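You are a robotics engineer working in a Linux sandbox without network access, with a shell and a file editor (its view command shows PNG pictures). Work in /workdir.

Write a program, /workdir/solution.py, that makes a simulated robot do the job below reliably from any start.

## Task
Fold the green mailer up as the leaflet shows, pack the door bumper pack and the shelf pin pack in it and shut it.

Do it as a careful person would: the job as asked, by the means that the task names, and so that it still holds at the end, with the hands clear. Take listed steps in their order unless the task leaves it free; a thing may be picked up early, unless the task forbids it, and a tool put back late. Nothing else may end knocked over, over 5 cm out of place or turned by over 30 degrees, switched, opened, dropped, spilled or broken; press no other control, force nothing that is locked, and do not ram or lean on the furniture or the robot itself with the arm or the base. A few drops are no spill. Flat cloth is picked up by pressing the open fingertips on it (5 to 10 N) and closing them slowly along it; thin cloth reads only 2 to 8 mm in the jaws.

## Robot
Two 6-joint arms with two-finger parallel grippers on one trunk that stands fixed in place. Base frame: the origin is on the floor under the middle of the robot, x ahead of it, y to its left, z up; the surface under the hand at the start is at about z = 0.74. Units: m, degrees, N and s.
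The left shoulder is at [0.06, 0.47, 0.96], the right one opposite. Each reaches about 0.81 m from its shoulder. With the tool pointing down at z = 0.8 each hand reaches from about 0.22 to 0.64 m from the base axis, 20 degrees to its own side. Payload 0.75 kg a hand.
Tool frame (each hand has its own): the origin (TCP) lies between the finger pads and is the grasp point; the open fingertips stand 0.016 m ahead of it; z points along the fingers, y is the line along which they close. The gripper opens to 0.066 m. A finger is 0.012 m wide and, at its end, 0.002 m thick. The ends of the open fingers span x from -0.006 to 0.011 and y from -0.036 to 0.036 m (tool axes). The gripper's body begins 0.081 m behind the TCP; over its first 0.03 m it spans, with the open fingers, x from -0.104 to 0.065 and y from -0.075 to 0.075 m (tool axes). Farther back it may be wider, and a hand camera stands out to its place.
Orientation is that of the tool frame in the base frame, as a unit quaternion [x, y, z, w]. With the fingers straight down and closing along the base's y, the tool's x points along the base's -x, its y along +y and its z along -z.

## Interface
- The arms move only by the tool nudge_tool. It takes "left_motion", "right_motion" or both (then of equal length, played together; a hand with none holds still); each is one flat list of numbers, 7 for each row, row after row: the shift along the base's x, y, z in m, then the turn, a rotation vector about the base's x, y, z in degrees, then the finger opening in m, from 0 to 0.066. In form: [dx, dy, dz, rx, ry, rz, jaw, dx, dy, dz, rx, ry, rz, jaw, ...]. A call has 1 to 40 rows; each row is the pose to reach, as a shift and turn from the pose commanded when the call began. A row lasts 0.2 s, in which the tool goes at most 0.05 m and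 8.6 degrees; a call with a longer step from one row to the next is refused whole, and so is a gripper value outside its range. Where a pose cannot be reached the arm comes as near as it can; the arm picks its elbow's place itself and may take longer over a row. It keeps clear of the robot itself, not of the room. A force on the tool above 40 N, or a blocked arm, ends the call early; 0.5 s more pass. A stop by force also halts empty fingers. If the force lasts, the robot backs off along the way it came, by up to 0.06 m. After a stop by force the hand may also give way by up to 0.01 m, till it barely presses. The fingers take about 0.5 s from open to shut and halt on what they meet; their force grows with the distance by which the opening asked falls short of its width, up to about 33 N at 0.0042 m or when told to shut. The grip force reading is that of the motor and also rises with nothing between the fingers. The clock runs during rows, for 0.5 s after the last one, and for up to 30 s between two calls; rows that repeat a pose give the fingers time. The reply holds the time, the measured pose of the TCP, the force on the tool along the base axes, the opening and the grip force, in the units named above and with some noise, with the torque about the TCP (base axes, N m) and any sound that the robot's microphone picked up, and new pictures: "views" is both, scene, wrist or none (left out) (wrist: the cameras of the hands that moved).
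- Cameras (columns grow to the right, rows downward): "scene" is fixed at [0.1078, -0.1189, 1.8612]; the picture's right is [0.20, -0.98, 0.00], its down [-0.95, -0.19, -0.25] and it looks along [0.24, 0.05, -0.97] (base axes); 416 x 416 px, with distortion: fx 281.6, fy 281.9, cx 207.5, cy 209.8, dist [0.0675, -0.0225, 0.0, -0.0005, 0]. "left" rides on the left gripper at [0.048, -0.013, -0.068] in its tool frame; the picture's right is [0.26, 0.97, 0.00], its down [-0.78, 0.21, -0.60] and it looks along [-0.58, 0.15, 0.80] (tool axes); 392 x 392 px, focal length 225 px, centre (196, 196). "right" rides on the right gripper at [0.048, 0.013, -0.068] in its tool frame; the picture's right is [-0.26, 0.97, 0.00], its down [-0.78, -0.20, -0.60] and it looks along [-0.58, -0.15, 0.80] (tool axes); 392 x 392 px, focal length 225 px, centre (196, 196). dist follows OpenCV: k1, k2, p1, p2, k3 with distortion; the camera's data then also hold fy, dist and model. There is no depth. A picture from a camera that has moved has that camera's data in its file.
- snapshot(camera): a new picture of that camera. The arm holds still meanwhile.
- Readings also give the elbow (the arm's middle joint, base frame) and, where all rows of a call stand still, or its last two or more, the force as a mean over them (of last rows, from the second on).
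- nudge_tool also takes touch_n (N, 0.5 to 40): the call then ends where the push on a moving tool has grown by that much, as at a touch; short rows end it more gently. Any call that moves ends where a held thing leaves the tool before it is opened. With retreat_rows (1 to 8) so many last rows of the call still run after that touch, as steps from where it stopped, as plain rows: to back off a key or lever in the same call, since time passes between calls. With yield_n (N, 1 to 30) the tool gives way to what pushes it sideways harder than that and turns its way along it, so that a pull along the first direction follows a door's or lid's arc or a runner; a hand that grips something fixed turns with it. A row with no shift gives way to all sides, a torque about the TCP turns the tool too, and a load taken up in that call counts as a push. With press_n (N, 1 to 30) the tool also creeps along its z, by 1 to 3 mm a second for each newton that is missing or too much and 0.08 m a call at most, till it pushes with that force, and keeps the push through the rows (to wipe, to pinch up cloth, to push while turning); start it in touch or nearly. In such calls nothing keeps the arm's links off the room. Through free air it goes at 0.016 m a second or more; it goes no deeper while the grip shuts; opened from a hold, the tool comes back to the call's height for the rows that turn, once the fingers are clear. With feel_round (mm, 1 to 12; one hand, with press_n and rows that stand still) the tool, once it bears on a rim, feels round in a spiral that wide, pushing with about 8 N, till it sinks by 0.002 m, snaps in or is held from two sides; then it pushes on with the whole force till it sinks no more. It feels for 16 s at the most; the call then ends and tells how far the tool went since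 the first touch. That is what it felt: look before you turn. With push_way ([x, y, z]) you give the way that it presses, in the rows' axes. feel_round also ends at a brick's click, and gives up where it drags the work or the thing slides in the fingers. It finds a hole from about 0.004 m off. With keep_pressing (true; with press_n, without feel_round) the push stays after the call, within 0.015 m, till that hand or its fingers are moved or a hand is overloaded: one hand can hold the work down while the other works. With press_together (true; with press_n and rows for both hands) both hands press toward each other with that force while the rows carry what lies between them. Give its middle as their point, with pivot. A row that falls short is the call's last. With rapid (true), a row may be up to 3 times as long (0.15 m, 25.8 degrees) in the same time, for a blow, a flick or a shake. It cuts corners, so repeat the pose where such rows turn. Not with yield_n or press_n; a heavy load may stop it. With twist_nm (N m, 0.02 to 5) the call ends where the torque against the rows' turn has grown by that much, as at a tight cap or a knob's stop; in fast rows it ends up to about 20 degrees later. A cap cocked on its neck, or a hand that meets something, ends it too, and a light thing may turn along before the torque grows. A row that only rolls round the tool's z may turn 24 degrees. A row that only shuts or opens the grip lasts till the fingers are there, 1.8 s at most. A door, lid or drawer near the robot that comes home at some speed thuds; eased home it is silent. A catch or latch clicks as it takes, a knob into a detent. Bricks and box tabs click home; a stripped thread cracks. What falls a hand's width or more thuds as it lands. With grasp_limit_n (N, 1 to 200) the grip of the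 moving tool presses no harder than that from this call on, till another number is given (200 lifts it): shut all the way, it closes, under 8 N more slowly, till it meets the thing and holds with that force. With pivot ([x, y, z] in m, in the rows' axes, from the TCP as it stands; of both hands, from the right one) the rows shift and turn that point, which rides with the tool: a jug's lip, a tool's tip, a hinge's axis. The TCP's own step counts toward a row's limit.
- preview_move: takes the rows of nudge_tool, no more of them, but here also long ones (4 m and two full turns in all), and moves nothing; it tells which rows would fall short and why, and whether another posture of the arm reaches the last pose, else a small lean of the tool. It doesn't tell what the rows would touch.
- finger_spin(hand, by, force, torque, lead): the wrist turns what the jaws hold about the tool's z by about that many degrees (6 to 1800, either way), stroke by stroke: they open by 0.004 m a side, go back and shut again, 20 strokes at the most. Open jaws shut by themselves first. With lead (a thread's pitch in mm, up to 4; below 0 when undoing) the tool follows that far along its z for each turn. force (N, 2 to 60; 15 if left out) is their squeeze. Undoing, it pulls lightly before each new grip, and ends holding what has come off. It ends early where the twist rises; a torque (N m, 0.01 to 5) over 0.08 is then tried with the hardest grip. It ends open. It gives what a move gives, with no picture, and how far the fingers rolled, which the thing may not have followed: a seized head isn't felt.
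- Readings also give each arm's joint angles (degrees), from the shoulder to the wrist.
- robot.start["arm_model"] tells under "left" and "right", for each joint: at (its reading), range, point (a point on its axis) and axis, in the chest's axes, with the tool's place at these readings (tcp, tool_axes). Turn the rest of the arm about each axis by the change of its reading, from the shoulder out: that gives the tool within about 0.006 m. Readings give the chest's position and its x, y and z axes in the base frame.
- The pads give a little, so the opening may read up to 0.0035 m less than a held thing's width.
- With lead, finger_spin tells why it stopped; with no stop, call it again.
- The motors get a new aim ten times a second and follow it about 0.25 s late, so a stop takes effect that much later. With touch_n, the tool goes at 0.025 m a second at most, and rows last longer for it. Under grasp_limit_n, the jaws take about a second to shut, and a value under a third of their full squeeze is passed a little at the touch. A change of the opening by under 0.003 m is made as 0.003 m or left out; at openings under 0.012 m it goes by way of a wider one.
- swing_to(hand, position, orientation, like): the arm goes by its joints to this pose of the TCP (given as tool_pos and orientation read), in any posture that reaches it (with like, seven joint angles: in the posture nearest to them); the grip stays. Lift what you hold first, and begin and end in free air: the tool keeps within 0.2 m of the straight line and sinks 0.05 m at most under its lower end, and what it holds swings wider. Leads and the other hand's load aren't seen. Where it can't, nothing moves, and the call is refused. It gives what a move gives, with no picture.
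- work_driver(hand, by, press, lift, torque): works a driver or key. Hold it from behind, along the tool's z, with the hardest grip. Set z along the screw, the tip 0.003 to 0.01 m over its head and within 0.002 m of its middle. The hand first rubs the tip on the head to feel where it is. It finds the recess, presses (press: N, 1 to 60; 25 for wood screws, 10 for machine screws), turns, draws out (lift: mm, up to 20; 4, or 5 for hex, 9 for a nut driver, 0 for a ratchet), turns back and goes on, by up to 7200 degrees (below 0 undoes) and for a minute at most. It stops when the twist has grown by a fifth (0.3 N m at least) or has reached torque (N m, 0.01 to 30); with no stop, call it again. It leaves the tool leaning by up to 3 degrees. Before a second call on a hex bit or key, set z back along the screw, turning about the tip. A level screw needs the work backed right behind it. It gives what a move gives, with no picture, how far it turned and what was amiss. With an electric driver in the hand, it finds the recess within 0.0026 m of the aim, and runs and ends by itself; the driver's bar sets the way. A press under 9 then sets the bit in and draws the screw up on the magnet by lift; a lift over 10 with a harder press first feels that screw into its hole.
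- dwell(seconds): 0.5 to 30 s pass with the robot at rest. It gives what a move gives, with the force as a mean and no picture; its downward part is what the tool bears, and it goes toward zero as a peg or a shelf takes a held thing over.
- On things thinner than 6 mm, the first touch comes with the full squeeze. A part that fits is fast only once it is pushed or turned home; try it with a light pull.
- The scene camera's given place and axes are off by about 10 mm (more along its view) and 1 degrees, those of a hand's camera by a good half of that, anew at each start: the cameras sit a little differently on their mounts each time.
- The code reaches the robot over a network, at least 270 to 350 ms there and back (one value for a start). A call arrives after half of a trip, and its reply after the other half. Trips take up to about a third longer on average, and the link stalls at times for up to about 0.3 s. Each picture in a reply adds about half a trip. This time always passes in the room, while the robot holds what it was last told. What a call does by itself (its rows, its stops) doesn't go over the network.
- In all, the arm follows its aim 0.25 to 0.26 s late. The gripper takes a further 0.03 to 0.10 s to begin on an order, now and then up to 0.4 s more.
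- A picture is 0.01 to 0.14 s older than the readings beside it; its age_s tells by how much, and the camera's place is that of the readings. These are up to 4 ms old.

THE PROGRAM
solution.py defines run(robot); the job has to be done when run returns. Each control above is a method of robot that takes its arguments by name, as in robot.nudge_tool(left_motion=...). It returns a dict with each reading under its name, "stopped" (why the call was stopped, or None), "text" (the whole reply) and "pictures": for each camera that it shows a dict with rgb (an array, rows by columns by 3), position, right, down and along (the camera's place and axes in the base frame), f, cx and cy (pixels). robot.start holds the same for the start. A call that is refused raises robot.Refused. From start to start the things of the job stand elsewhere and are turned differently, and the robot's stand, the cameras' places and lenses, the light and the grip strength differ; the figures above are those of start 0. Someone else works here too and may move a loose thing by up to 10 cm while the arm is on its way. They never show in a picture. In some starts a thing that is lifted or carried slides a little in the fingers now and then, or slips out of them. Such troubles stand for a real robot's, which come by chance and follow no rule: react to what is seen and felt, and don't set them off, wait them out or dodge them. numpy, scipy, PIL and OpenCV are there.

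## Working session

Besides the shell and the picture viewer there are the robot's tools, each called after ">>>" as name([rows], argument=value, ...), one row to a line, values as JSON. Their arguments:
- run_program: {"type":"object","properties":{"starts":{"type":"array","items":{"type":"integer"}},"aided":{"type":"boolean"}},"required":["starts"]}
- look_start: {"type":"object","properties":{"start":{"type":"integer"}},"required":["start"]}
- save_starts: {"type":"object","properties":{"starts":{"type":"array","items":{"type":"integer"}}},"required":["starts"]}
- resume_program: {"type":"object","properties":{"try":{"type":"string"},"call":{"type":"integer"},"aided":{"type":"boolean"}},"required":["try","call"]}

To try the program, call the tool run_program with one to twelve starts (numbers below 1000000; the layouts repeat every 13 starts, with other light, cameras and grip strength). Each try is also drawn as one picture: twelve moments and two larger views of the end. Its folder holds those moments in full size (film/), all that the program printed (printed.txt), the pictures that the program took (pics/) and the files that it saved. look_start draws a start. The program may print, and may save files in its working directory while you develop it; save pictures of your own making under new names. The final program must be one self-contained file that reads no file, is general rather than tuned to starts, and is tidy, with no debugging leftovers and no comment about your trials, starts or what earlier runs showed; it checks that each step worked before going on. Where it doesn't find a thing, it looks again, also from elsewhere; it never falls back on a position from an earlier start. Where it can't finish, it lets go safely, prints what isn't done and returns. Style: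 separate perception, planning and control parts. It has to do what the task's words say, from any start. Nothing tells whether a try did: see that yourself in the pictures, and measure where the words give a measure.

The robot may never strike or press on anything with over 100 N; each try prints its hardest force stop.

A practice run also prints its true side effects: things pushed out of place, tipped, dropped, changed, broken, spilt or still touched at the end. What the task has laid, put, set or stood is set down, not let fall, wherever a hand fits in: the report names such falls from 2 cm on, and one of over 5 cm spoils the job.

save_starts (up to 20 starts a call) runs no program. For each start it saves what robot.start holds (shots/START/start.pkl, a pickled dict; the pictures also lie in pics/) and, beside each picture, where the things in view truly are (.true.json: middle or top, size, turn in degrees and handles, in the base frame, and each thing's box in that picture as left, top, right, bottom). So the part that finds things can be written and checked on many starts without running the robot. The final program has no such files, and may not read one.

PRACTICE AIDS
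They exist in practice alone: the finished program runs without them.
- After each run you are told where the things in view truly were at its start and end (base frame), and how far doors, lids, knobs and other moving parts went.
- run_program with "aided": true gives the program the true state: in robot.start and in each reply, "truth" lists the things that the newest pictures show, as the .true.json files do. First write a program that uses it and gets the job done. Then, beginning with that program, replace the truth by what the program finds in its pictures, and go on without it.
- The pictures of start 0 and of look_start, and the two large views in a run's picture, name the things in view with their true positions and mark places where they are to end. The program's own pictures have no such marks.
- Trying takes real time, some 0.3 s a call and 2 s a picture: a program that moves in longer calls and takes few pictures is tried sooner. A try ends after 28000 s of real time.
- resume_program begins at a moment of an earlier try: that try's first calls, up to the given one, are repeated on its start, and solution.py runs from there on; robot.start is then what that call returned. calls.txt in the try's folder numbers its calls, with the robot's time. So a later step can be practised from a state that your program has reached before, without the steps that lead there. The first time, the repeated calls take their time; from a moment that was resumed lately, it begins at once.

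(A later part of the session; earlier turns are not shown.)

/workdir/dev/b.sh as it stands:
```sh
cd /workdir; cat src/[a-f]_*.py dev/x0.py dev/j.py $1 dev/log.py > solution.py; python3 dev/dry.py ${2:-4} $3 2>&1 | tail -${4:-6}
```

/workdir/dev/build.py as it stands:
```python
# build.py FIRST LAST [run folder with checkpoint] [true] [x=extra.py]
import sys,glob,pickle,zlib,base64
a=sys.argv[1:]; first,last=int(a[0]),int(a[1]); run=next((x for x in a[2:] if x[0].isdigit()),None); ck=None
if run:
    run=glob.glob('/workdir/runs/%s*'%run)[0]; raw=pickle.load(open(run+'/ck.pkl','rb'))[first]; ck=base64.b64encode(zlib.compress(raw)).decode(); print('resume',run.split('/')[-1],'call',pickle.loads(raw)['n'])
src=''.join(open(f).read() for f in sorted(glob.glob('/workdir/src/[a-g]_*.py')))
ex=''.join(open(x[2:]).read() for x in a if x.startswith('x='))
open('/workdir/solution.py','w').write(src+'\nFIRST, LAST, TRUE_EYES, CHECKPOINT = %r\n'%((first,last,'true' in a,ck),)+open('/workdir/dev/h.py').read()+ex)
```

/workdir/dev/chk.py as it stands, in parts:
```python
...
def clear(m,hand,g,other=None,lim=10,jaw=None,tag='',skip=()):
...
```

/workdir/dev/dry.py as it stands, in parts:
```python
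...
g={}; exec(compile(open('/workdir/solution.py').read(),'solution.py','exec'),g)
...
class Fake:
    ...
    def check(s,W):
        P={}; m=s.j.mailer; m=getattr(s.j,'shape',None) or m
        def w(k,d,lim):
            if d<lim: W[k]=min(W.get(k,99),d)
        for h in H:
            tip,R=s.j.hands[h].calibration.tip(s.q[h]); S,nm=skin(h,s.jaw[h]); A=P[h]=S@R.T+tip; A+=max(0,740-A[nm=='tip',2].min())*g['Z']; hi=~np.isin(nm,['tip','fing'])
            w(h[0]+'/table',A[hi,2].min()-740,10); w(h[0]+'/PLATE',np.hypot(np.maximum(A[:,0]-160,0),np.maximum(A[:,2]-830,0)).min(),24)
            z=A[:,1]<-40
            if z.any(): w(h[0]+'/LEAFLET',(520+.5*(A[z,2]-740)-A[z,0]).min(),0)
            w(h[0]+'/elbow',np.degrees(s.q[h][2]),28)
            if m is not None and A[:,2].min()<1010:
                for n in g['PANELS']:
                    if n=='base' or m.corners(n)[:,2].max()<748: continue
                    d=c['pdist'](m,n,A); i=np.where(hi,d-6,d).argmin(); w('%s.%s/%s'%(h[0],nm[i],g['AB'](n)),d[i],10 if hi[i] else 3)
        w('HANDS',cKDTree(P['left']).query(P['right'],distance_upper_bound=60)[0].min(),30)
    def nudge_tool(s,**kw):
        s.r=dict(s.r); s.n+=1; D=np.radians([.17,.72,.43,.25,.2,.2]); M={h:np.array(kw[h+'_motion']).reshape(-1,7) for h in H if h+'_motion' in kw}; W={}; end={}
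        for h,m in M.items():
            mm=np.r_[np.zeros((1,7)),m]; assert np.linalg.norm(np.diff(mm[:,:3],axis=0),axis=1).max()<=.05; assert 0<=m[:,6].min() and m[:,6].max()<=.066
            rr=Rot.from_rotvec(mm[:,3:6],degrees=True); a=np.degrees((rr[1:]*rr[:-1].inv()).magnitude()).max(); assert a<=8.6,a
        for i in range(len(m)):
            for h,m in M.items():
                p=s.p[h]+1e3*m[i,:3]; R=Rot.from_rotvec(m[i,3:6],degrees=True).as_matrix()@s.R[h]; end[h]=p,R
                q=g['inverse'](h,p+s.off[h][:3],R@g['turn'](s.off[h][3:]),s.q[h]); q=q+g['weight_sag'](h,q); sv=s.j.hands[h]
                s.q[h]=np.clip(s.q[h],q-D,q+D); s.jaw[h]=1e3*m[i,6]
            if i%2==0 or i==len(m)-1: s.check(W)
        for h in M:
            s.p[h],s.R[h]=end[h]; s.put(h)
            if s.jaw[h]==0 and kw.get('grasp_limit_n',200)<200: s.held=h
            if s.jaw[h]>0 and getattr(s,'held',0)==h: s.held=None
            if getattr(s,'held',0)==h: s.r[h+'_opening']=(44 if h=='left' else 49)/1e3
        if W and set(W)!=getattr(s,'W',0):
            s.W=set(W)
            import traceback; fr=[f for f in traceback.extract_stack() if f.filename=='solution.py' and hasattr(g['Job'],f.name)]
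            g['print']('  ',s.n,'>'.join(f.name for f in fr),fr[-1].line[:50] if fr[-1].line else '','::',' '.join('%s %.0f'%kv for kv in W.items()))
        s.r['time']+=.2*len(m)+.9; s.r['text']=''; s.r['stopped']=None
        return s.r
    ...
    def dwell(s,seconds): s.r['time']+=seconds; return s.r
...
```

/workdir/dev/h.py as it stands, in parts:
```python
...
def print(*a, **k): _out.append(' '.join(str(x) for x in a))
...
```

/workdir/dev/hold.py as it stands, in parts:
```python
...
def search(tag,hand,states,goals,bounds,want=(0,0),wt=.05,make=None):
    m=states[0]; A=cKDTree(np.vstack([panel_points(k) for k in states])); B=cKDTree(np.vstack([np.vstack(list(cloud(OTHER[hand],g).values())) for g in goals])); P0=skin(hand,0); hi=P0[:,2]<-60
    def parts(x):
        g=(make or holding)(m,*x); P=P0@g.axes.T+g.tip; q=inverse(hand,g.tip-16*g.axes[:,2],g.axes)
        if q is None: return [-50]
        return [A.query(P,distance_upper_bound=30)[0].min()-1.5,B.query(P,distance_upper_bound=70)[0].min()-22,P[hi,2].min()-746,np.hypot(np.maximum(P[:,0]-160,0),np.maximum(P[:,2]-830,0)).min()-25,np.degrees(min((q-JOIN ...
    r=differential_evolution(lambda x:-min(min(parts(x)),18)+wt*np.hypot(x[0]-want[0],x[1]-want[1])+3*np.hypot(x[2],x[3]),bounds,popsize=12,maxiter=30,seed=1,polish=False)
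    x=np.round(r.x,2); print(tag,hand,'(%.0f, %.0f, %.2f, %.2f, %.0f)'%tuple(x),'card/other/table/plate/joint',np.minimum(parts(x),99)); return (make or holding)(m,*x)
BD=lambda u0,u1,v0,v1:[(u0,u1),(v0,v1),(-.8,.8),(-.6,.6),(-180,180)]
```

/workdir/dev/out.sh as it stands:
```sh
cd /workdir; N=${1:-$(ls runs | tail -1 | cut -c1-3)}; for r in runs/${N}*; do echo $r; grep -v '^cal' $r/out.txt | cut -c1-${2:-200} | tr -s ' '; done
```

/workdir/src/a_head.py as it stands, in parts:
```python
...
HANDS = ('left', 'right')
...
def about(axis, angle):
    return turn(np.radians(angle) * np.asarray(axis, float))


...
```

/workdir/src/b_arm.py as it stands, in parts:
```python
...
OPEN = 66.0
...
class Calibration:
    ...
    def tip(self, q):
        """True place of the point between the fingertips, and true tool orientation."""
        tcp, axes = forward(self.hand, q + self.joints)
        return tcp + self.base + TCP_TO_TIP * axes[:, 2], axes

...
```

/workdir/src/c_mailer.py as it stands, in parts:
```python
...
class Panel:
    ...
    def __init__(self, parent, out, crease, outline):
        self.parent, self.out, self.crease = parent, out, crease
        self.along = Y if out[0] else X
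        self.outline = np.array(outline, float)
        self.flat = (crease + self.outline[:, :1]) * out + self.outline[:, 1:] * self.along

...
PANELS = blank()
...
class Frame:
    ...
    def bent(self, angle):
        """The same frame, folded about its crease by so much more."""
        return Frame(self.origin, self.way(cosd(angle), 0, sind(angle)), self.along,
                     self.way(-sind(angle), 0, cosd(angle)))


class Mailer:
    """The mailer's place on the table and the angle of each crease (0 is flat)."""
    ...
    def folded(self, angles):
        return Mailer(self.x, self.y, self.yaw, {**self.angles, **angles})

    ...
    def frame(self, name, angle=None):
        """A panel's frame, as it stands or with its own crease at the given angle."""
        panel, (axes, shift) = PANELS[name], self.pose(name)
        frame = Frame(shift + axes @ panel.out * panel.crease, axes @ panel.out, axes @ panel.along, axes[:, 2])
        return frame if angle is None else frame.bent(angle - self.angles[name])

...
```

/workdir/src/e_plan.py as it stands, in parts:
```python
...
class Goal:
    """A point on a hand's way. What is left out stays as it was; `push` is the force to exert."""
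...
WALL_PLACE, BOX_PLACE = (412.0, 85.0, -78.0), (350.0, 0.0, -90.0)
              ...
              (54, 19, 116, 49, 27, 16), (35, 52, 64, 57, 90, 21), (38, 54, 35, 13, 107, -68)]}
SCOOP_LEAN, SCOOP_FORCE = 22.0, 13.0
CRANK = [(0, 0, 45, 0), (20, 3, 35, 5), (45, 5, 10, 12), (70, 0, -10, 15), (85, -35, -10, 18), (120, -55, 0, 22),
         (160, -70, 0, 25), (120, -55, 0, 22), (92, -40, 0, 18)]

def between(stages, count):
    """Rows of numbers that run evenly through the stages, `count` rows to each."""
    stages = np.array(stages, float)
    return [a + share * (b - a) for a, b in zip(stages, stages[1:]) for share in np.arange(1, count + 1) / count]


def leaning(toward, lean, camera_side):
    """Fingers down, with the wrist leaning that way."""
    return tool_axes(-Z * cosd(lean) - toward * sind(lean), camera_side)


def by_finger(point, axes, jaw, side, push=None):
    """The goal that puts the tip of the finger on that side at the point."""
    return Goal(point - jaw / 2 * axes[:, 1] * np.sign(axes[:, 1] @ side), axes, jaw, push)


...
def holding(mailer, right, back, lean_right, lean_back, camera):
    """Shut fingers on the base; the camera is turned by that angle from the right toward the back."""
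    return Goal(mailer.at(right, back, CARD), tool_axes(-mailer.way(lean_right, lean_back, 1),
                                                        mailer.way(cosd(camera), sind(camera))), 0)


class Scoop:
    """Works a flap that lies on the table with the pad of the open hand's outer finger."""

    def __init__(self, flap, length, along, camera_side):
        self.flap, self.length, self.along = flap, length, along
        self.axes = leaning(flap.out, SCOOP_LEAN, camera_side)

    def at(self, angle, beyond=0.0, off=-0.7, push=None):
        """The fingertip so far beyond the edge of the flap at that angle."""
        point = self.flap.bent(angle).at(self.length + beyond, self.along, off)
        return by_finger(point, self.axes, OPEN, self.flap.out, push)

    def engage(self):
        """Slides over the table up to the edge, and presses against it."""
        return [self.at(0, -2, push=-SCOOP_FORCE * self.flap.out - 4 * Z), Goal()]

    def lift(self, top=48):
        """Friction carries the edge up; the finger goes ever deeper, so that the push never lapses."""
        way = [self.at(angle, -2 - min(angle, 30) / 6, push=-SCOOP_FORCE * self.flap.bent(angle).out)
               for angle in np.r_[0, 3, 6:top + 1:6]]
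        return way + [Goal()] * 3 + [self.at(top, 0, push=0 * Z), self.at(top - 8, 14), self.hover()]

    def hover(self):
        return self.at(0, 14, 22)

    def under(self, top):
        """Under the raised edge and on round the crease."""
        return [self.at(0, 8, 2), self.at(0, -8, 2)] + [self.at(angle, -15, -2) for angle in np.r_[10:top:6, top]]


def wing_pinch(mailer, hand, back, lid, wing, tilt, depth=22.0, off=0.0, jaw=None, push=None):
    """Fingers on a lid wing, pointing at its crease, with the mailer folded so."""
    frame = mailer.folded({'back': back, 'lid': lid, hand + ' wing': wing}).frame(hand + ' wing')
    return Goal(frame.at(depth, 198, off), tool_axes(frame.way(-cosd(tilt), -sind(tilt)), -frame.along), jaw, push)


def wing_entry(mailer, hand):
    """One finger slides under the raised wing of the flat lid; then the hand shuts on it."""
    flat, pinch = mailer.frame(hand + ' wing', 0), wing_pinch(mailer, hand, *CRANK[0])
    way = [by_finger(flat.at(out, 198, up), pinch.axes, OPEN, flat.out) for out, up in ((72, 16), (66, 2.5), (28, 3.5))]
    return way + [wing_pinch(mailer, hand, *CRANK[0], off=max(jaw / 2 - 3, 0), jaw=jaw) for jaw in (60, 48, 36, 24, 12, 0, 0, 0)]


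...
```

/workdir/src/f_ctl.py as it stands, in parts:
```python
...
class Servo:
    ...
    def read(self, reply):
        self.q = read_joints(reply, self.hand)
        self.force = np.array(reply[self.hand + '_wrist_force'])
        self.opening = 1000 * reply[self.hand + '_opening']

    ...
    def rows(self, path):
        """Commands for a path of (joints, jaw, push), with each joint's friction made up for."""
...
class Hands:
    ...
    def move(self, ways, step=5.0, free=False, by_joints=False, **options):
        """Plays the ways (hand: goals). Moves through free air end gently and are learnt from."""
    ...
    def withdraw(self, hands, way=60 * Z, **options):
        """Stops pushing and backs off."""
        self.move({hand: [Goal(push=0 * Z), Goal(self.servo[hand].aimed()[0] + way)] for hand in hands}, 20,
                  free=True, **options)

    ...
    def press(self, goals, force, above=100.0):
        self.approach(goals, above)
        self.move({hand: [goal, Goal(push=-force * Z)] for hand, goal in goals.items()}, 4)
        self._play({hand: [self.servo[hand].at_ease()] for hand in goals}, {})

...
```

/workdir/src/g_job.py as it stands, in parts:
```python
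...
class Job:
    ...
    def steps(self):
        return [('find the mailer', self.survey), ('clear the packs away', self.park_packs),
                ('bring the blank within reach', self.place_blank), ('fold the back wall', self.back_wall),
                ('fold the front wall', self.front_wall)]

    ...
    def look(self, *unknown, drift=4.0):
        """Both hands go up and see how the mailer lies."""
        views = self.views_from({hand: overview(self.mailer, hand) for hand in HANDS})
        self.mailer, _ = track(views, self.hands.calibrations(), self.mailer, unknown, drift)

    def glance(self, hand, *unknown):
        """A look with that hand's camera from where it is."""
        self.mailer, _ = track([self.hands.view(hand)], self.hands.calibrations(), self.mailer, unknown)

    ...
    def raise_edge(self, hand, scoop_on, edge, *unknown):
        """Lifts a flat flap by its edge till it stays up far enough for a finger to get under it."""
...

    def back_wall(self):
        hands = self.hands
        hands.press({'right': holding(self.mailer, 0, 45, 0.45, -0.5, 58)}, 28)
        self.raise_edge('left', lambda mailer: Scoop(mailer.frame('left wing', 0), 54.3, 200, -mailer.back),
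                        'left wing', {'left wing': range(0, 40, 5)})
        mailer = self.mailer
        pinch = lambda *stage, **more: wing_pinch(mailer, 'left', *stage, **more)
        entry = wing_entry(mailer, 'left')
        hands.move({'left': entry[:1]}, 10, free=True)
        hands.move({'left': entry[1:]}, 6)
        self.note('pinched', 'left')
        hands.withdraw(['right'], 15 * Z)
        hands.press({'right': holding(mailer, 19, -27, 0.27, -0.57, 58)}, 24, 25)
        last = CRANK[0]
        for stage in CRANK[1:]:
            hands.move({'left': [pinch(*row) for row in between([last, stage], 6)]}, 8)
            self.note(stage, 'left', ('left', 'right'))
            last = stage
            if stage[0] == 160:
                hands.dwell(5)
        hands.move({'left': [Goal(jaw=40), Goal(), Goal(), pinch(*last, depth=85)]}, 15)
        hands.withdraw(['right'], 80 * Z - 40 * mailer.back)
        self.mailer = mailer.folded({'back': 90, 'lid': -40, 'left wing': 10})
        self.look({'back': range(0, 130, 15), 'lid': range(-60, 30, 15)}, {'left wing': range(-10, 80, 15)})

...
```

>>> resume_program(try="022_start4", call=73, aided=true)

```text
start 4: the program ran to its end; ended at 441 s after 122 calls; force stops 0; side effects: none; picture: runs/024_start4/film.png
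truly, at the start (base frame, m): green mailer middle [0.334, 0.038, 0.741], turned -94.0 degrees; door bumper pack middle [0.454, -0.21, 0.749], turned 110.0 degrees; green mailer inside top [0.338, 0.038, 0.743], turned -94.0 degrees; shelf pin pack middle [0.48, 0.357, 0.749], turned -172.0 degrees; green mailer right outer wall middle [0.323, -0.097, 0.741], turned to 0.0 degrees (shut 90.0, open 0.0); green mailer right wall top middle [0.321, -0.131, 0.741], turned to 0.0 degrees (shut 90.0, open 0.0); green mailer right back ear middle [0.418, -0.098, 0.741], turned to 0.0 degrees (shut 90.0, open 0.0); green mailer right inner wall middle [0.318, -0.166, 0.741], turned to 0.0 degrees (shut 90.0, open 0.0); green mailer right front ear middle [0.23, -0.083, 0.741], turned to -0.0 degrees (shut 90.0, open 0.0); green mailer back wall middle [0.429, 0.031, 0.741], turned to -0.0 degrees (shut 90.0, open 0.0); green mailer front wall middle [0.239, 0.045, 0.741], turned to 0.0 degrees (shut 90.0, open 0.0); green mailer left wall top middle [0.347, 0.207, 0.741], turned to 0.0 degrees (shut 90.0, open 0.0); green mailer right lid wing middle [0.515, -0.092, 0.741], turned to 0.0 degrees (shut 90.0, open 0.0); green mailer left inner wall middle [0.349, 0.241, 0.741], turned to 0.0 degrees (shut 90.0, open 0.0); green mailer left outer wall middle [0.344, 0.173, 0.741], turned to 0.0 degrees (shut 90.0, open 0.0); green mailer lid middle [0.523, 0.023, 0.741], turned to -0.0 degrees (shut 90.0, open 0.0)
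truly, at the end (base frame, m): green mailer middle [0.46, 0.095, 0.741], turned -107.0 degrees; door bumper pack middle [0.358, -0.371, 0.749], turned 1.0 degrees; green mailer inside top [0.464, 0.094, 0.743], turned -107.0 degrees; shelf pin pack middle [0.332, 0.455, 0.749], turned -179.0 degrees; green mailer left front ear middle [0.413, 0.243, 0.76], turned to -0.2 degrees (shut 90.0, open 0.0); green mailer right lid wing middle [0.575, -0.06, 0.831], turned to -0.5 degrees (shut 90.0, open 0.0); green mailer right front ear middle [0.34, -0.003, 0.761], turned to 1.1 degrees (shut 90.0, open 0.0); green mailer right wall top middle [0.412, -0.068, 0.742], turned to 0.1 degrees (shut 90.0, open 0.0); green mailer right inner wall middle [0.402, -0.101, 0.742], turned to 0.0 degrees (shut 90.0, open 0.0); green mailer right back ear middle [0.505, -0.053, 0.763], turned to 0.4 degrees (shut 90.0, open 0.0); green mailer right outer wall middle [0.422, -0.034, 0.742], turned to 0.2 degrees (shut 90.0, open 0.0); green mailer front wall middle [0.376, 0.12, 0.761], turned to 39.1 degrees (shut 90.0, open 0.0); green mailer left outer wall middle [0.499, 0.224, 0.742], turned to 0.0 degrees (shut 90.0, open 0.0); green mailer left wall top middle [0.509, 0.258, 0.742], turned to -0.0 degrees (shut 90.0, open 0.0); green mailer lid middle [0.606, 0.051, 0.83], turned to -0.2 degrees (shut 90.0, open 0.0); green mailer left inner wall middle [0.518, 0.291, 0.742], turned to -0.1 degrees (shut 90.0, open 0.0)
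truly, parts that move: green mailer right outer wall turns from 90 (shut) to 0 (open) degrees: 0 at the start, 0 to 2.2 on the way, 0.2 at the end; green mailer right wall top turns from 90 (shut) to 0 (open) degrees: 0 at the start, 0 to 0.1 on the way, 0.1 at the end; green mailer right back ear turns from 90 (shut) to 0 (open) degrees: 0 at the start, 0 to 0.4 on the way, 0.4 at the end; green mailer right inner wall turns from 90 (shut) to 0 (open) degrees: 0 at the start, 0 to 0 on the way, 0 at the end; green mailer right front ear turns from 90 (shut) to 0 (open) degrees: -0 at the start, -0 to 1.1 on the way, 1.1 at the end; green mailer back wall turns from 90 (shut) to 0 (open) degrees: -0 at the start, -0 to 99 on the way, 45.2 at the end; green mailer front wall turns from 90 (shut) to 0 (open) degrees: 0 at the start, 0 to 69.9 on the way, 39.1 at the end; green mailer left wall top turns from 90 (shut) to 0 (open) degrees: 0 at the start, -0.1 to 0.1 on the way, -0 at the end
```

```bash
sh /workdir/dev/out.sh
```

```text
runs/024_start4
== step 3 fold the back wall call 73 t 193
82 SEEN @411 85 -80.0 | err 0.4 0.4 -0.3 
86 wound @411 84 -80.6 | miss [0.1 2.2 0.9] F [-8.3 -5.5 5.1] op 66.0
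88 lifted @411 84 -80.8 | miss [ 10. -11.7 -11.5] F [-3.3 -4.6 0.7] op 65.8
90 SEEN @411 84 -80.8 lw=4 | err 0.1 -0.1 -0.0 
94 wound @411 83 -81.3 | miss [-0. 1.6 0.8] F [-8.7 -7.4 4.2] op 66.0
96 lifted @411 83 -82.2 lw=21 | miss [-14. 3.2 -13.5] F [-8.6 -4.4 0.5] op 66.0
98 SEEN @412 84 -82.3 lw=6 | err 0.0 0.4 -0.1 
102 wound @412 83 -82.3 lw=4 | miss [ 0. -0.2 0.6] F [-7.9 -4.9 2. ] op 66.0
104 lifted @412 83 -82.7 lw=29 | miss [-12.5 0.8 -13.7] F [-7.3 -4.4 1.4] op 66.0
106 SEEN @412 84 -82.7 lw=12 | err 0.6 0.7 -0.1 
110 wound @412 83 -82.7 lw=17 | miss [ 8. -3.5 1.1] F [-5.9 -5.1 0.6] op 66.0
112 lifted @412 83 -82.8 back=2 lw=42 | miss [ 0.3 -5.2 -11.7] F [-3.8 -5. -0.9] op 66.0
114 SEEN @412 84 -82.8 lw=20 | err 0.4 0.6 -0.1 
117 pinched @411 83 -82.3 back=2 lid=2 lw=44 | miss [2.4 2.5 4. ] F [2.4 2.5 1.2] op 2.0
126 (20, 3, 35, 5) @412 81 -80.2 back=17 lid=6 lw=34 | miss [-0.9 1.5 -4.5] F [ 4.1 6.1 -4.8] op 1.8
129 (45, 5, 10, 12) @411 81 -79.9 back=42 lid=8 lw=9 | miss [0.7 0.3 0.1] F [ 0.4 -2.6 0.9] op 1.8
132 (70, 0, -10, 15) @411 81 -79.7 back=62 lid=8 lw=-12 | miss [2. 0.8 1.7] F [ 2.3 -1.5 0.9] op 2.0
135 (85, -35, -10, 18) @409 82 -78.3 back=62 lid=-5 lw=-11 | miss [-3.1 7.5 2.4] F [0.6 0.2 1.3] op 2.4
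138 (120, -55, 0, 22) @406 84 -76.2 back=79 lid=-7 lw=-3 | miss [-4.2 17.8 14.7] F [ 2.5 10.4 4.8] op 2.6
141 (160, -70, 0, 25) @406 84 -76.2 back=98 lid=-3 lw=-4 | miss [ 2.8 26.4 43.8] F [-7.5 1.1 36.9] op 2.0
145 (120, -55, 0, 22) @406 84 -76.2 back=83 lid=-13 lw=-4 | miss [-3.5 16.2 12.3] F [-0.3 3.3 8.5] op 2.0
148 (92, -40, 0, 18) @406 84 -76.2 back=65 lid=-10 lw=-4 | miss [-8.5 8.5 -1.6] F [-4. -1.2 -0.7] op 2.0
153 SEEN @407 85 -76.3 back=51 lw=-3 | err 0.7 0.7 0.1 
== step 4 fold the front wall call 153 t 346
162 SEEN @408 84 -76.1 back=50 lw=-3 | err 0.2 -0.4 0.3 
166 wound @408 85 -76.8 back=50 | miss [-0. -1.2 1.5] F [-3.8 -7.8 5.1] op 66.0
168 lifted @412 85 -78.4 back=50 | miss [-6.5 8.2 -4.9] F [ 0.4 -0.5 -2.8] op 66.0
170 SEEN @412 85 -78.3 back=50 lw=-3 | err 0.5 -0.3 0.1 
174 wound @412 85 -78.4 back=50 | miss [ 1.6 -3. 1.5] F [-5.5 -9.3 9. ] op 66.0
176 lifted @423 88 -84.4 front=24 back=49 ro=2 TILT2 | miss [ -7.7 -4.8 -12.4] F [-2.4 -5.3 -5.8] op 66.0
178 SEEN @421 87 -83.6 front=8 back=49 lw=-3 | err -1.4 -0.1 0.9 
182 wound @423 88 -84.7 front=7 back=48 | miss [-1.9 3. 1.2] F [-4. -6.5 3.1] op 66.0
184 lifted @427 89 -87.4 front=34 back=48 TILT1 | miss [ -6.7 -3.8 -11.1] F [-1.4 -3.6 -4.9] op 66.0
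186 SEEN @428 88 -87.5 front=13 back=49 lw=-3 | err 0.3 -0.8 0.2 
188 over @463 89 -106.6 front=69 back=46 | miss [ 5.9 -6.3 -1. ] F [-2.4 -7.3 2.1] op 66.0
191 back @464 89 -106.8 front=39 back=45 | miss [ 1.4 0.9 -0.2] F [ 2.8 3.6 -1.9] op 66.0
195 SEEN @457 89 -104.9 front=49 back=44 lid=4 lw=-5 | err -7.1 -0.5 2.2 front+10 lid+4 lw-5
== end call 195 t 440
```

```bash
cd /workdir
python3 - <<'E'
p='src/e_plan.py'; s=open(p).read()
a=s.index('class Scoop'); b=s.index('def wing_pinch')
s=s[:a]+'''def crease_moment(name, angle):
    """What it takes, in N mm, to bend a fresh crease so far."""
    return STIFFNESS * PANELS[name].width * np.sign(angle) * min(abs(angle), 0.43 * abs(angle) + 7)


class Scoop:
    """Works a flap that lies on the table with the pad of the open hand's outer finger."""

    def __init__(self, mailer, name, along, camera_side, roll=0.0):
        self.name, self.flap, self.along = name, mailer.frame(name, 0), along
        self.length = PANELS[name].outline[:, 0].max()
        self.axes = about(self.flap.out, roll) @ leaning(self.flap.out, SCOOP_LEAN, camera_side)

    def at(self, angle, beyond=0.0, off=-0.7, push=None):
        """The fingertip so far beyond the edge of the flap at that angle."""
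        point = self.flap.bent(angle).at(self.length + beyond, self.along, off)
        return by_finger(point, self.axes, OPEN, self.flap.out, push)

    def bending(self, angle, beyond, off, inward=0.0):
        """The same, with the force that bends the flap so far and a push toward its crease."""
        force = crease_moment(self.name, angle) / (self.length + min(beyond, 0))
        return self.at(angle, beyond, off, self.flap.bent(angle).way(-inward, 0, force))

    def engage(self):
        """Slides over the table up to the edge, and presses against it."""
        return [self.at(0, -2, push=-SCOOP_FORCE * self.flap.out - 5 * Z), Goal()]

    def lift(self, top=48):
        """Friction carries the edge up; the finger goes ever deeper, so that the push never lapses."""
        way = [self.bending(angle, -2 - min(angle, 30) / 6, -0.7, SCOOP_FORCE) for angle in np.r_[0, 3, 6:top + 1:6]]
        return way + [Goal()] * 3 + [self.at(top, 0, push=0 * Z), self.at(top - 8, 14), self.hover()]

    def hover(self):
        return self.at(0, 14, 22)

    def under(self, top):
        """Under the raised edge and on round the crease, pressing down as the flap allows."""
        return [self.at(0, 8, 2), self.at(0, -8, 2)] + [
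            self.bending(angle, -13, -2, np.interp(angle, [50, 80, 130, 160], [0, 3, 3, 0])) for angle in np.r_[10:top:6, top]]


'''+s[b:]
s=s.replace("SCOOP_LEAN, SCOOP_FORCE = 22.0, 13.0","SCOOP_LEAN, SCOOP_FORCE, STIFFNESS = 22.0, 13.0, 0.035")
a=s.index('CRANK = '); b=s.index('def between')
s=s[:a]+'''CRANK = [(0, 0, 45, 0), (20, 3, 35, 5), (45, 5, 10, 12), (65, 0, -5, 15), (80, -15, -5, 18), (95, -30, -5, 20),
         (110, -42, 0, 22), (125, -54, 0, 24), (142, -66, 0, 25)]


'''+s[b:]
s=s.replace('''def wing_entry(''','''def crank(mailer, hand, back, lid, wing, tilt):
    """The pinch on the wing, with the force that bends both creases and one that holds the base down."""
    force = (crease_moment('back', back) - crease_moment('lid', lid)) / PANELS['back'].outline[:, 0].max()
    push = mailer.frame('back', back).way(-np.interp(back, [30, 65, 85, 110, 140], [0, 5, 14, 14, 8]), 0, force)
    return wing_pinch(mailer, hand, back, lid, wing, tilt, push=push)


def wing_entry(''')
open(p,'w').write(s)
p='src/c_mailer.py'; s=open(p).read()
s=s.replace("        self.flat = (crease","        self.width = np.ptp(self.outline[self.outline[:, 0] == self.outline[:, 0].min(), 1])\n        self.flat = (crease")
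open(p,'w').write(s)
p='src/g_job.py'; s=open(p).read()
a=s.index('    def back_wall(self')
s=s[:a]+'''    def pinch_wing(self):
        hands = self.hands
        hands.press({'right': holding(self.mailer, 0, 45, 0.45, -0.5, 58)}, 28)
        self.raise_edge('left', lambda mailer: Scoop(mailer, 'left wing', 200, -mailer.back),
                        'left wing', {'left wing': range(0, 40, 5)})
        hands.withdraw(['right'], 15 * Z)
        hands.press({'right': holding(self.mailer, -25, -30, 0.45, -0.45, 58)}, 28, 25)
        self.glance('left')
        entry = wing_entry(self.mailer, 'left')
        hands.move({'left': entry[:1]}, 10, free=True)
        hands.move({'left': entry[1:]}, 6)
        self.note('pinched', 'left')

    def back_wall(self):
        hands, mailer = self.hands, self.mailer
        for last, stage in zip(CRANK, CRANK[1:]):
            hands.move({'left': [crank(mailer, 'left', *row) for row in between([last, stage], 5)]}, 8)
            self.note(stage, 'left', ('left', 'right'))
        hands.dwell(5)
        self.note('held', 'left', ('left', 'right'))
        rest = (82, -35, 0, 20)
        hands.move({'left': [wing_pinch(mailer, 'left', *row, push=share * hands['left'].push)
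                             for *row, share in between([(*CRANK[-1], 1), (*rest, 0)], 12)]}, 10)
        self.note('rest', 'left', ('left', 'right'))
        hands.move({'left': [Goal(jaw=40), Goal(), Goal(), wing_pinch(mailer, 'left', *rest, depth=85)]}, 15)
        hands.withdraw(['right'], 80 * Z - 40 * mailer.back)
        self.mailer = mailer.folded({'back': 82, 'lid': -35, 'left wing': 5})
        self.look({'back': range(0, 130, 15), 'lid': range(-60, 30, 15)}, {'left wing': range(-10, 80, 15)})

    def front_wall(self):
        hands = self.hands
        hands.press({'left': holding(self.mailer, -25, 18, -0.6, -0.1, 90)}, 28)
        self.raise_edge('right', lambda mailer: Scoop(mailer, 'front', 40, -mailer.right), 'front', {'front': range(0, 40, 5)})
        way = Scoop(self.mailer, 'front', 35, -self.mailer.right, 10).under(158)
        for i in range(0, len(way), 7):
            hands.move({'right': way[i:i + 7]}, 8)
            self.note('over', 'right')
        hands.dwell(5)
        self.note('held', 'right')
        hands.move({'right': [Goal(goal.tip, push=goal.push * i / 15) for i, goal in list(enumerate(way[-15:]))[::-1]]}, 12)
        self.note('back', 'right')
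        hands.withdraw(HANDS, 70 * Z)
        self.mailer = self.mailer.folded({'front': 90})
        self.look({'front': range(0, 130, 10)})
'''
s=s.replace("('fold the back wall', self.back_wall),","('take the lid', self.pinch_wing), ('fold the back wall', self.back_wall),")
open(p,'w').write(s)
p='dev/dry.py'; s=open(p).read()
s=s.replace("A+=max(0,740-A[nm=='tip',2].min())*g['Z']; hi","hi")
s=s.replace("tip,R=s.j.hands[h].calibration.tip(s.q[h]);","tip,R=s.j.hands[h].calibration.tip(s.goal[h]);")
s=s.replace("            if i%2==0 or","            for h in H: s.goal[h]=s.rows[h][i][1] if h in M else s.j.hands[h].aim\n            if i%2==0 or")
s=s.replace("        s.j=j;","        s.goal={}; pl=j.hands._play\n        def play(rows,o): s.rows=rows; pl(rows,o)\n        j.hands._play=play\n        s.j=j;")
s=s.replace("w(h[0]+'/elbow',np.degrees(s.q[h][2]),28)","w(h[0]+'/elbow',np.degrees(s.q[h][2]),28); w(h[0]+'/roll',180-np.degrees(np.abs(s.q[h][[3,5]]).max()),20)")
open(p,'w').write(s)
E
python3 dev/build.py 3 5 022; python3 dev/dry.py 4; python3 -c "
exec(open('dev/chk.py').read()); m=Mailer(*WALL_PLACE); s=Scoop(m,'front',35,-m.right,10); print(s.axes[:,2]@m.right, PANELS['lid'].width,PANELS['left wing'].width)"
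```

```text
resume 022_start4 call 73
: self.path(hand, goals, step, by_joints) for hand, goals in ways.items()}
                   ~~~~~~~~~^^^^^^^^^^^^^^^^^^^^^^^^^^^^^^
  File "solution.py", line 819, in path
    raise Trouble('the %s hand cannot reach %s' % (hand, np.round(end)))
Trouble: the left hand cannot reach [426. 114. 767.]

== step 3 take the lid call 73 t 0
   21 pinch_wing hands.move({'left': entry[1:]}, 6) :: l.fing/lw -0 l.tip/lw -1
== step 4 fold the back wall call 97 t 58
== step 5 fold the front wall call 112 t 98
^^^^^^^^^^^^^^^^^^^^^^^^^^^^^^^^^^^^^^^^^^^^^^^^^^^^^^^^^^^^^^
  File "solution.py", line 834, in move
    paths = {hand: self.path(hand, goals, step, by_joints) for hand, goals in ways.items()}
                   ~~~~~~~~~^^^^^^^^^^^^^^^^^^^^^^^^^^^^^^
  File "solution.py", line 819, in path
    raise Trouble('the %s hand cannot reach %s' % (hand, np.round(end)))
Trouble: the left hand cannot reach [426. 114. 767.]

dry 34 calls 106 s
0.16100378670772278 184.0 114.6
```

```bash
cd /workdir; cat > /tmp/a.py <<'E'
exec(open('dev/hold.py').read())
m=Mailer(*WALL_PLACE,{'back':82,'lid':-30})
for roll,u in ((-12,35),(-20,25)):
    s=Scoop(m,'front',u,-m.right,roll); G=s.under(158)[::3]+s.under(158)[-1:]+[Scoop(m,'front',u+5,-m.right).at(48)]
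    for g in G[:1]+G[-3:]: clear(m,'right',g)
    g=search('front','left',[m.folded({'front':a}) for a in (0,90,110,130,145,160)],G,BD(-70,20,5,50),want=(u,20),wt=.25)
E
python3 /tmp/a.py
```

```text
 r r478  [ 67  42  87 -23  30 165] 
 r r553  [ 57  54  60 -11  43 144] 
 r r553  [ 57  54  60 -11  43 144] 
 r r527  [ 67  45  70 -22  54 156] 
front left (19, 29, -0.79, 0.13, 8) card/other/table/plate/joint [ 1.8  1.6 18.4 99.  17.9]
 r r463  [ 66  41  92 -20  20 164] 
 r r540  [ 56  52  65  -3  33 140] 
 r r540  [ 56  52  65  -3  33 140] 
 r r536  [ 67  47  67 -22  55 156] 
front left (19, 19, -0.78, 0.19, 13) card/other/table/plate/joint [ 3.   2.8 21.3 99.  17.7]
```

```bash
cd /workdir; wc -l src/*.py dev/*.py
```

```text
    69 src/a_head.py
    91 src/b_arm.py
   133 src/c_mailer.py
   259 src/d_see.py
   167 src/e_plan.py
   182 src/f_ctl.py
   175 src/g_job.py
     8 dev/build.py
    80 dev/chk.py
    78 dev/ctl0.py
    80 dev/dry.py
    16 dev/e1.py
    33 dev/e10.py
    32 dev/e11.py
    25 dev/e12.py
     7 dev/e13.py
    19 dev/e14.py
    22 dev/e15.py
    21 dev/e2.py
    20 dev/e3.py
    34 dev/e4.py
    32 dev/e5.py
    39 dev/e6.py
    49 dev/e7.py
    36 dev/e8.py
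    50 dev/e9.py
    19 dev/ev.py
    72 dev/flat.py
    79 dev/h.py
    26 dev/hold.py
   103 dev/j.py
    36 dev/kin.py
    66 dev/lib0.py
    24 dev/log.py
    14 dev/mont.py
    12 dev/ortho.py
    31 dev/pick.py
    14 dev/pics.py
    19 dev/plot.py
    34 dev/servo.py
    11 dev/x0.py
  2317 total
```

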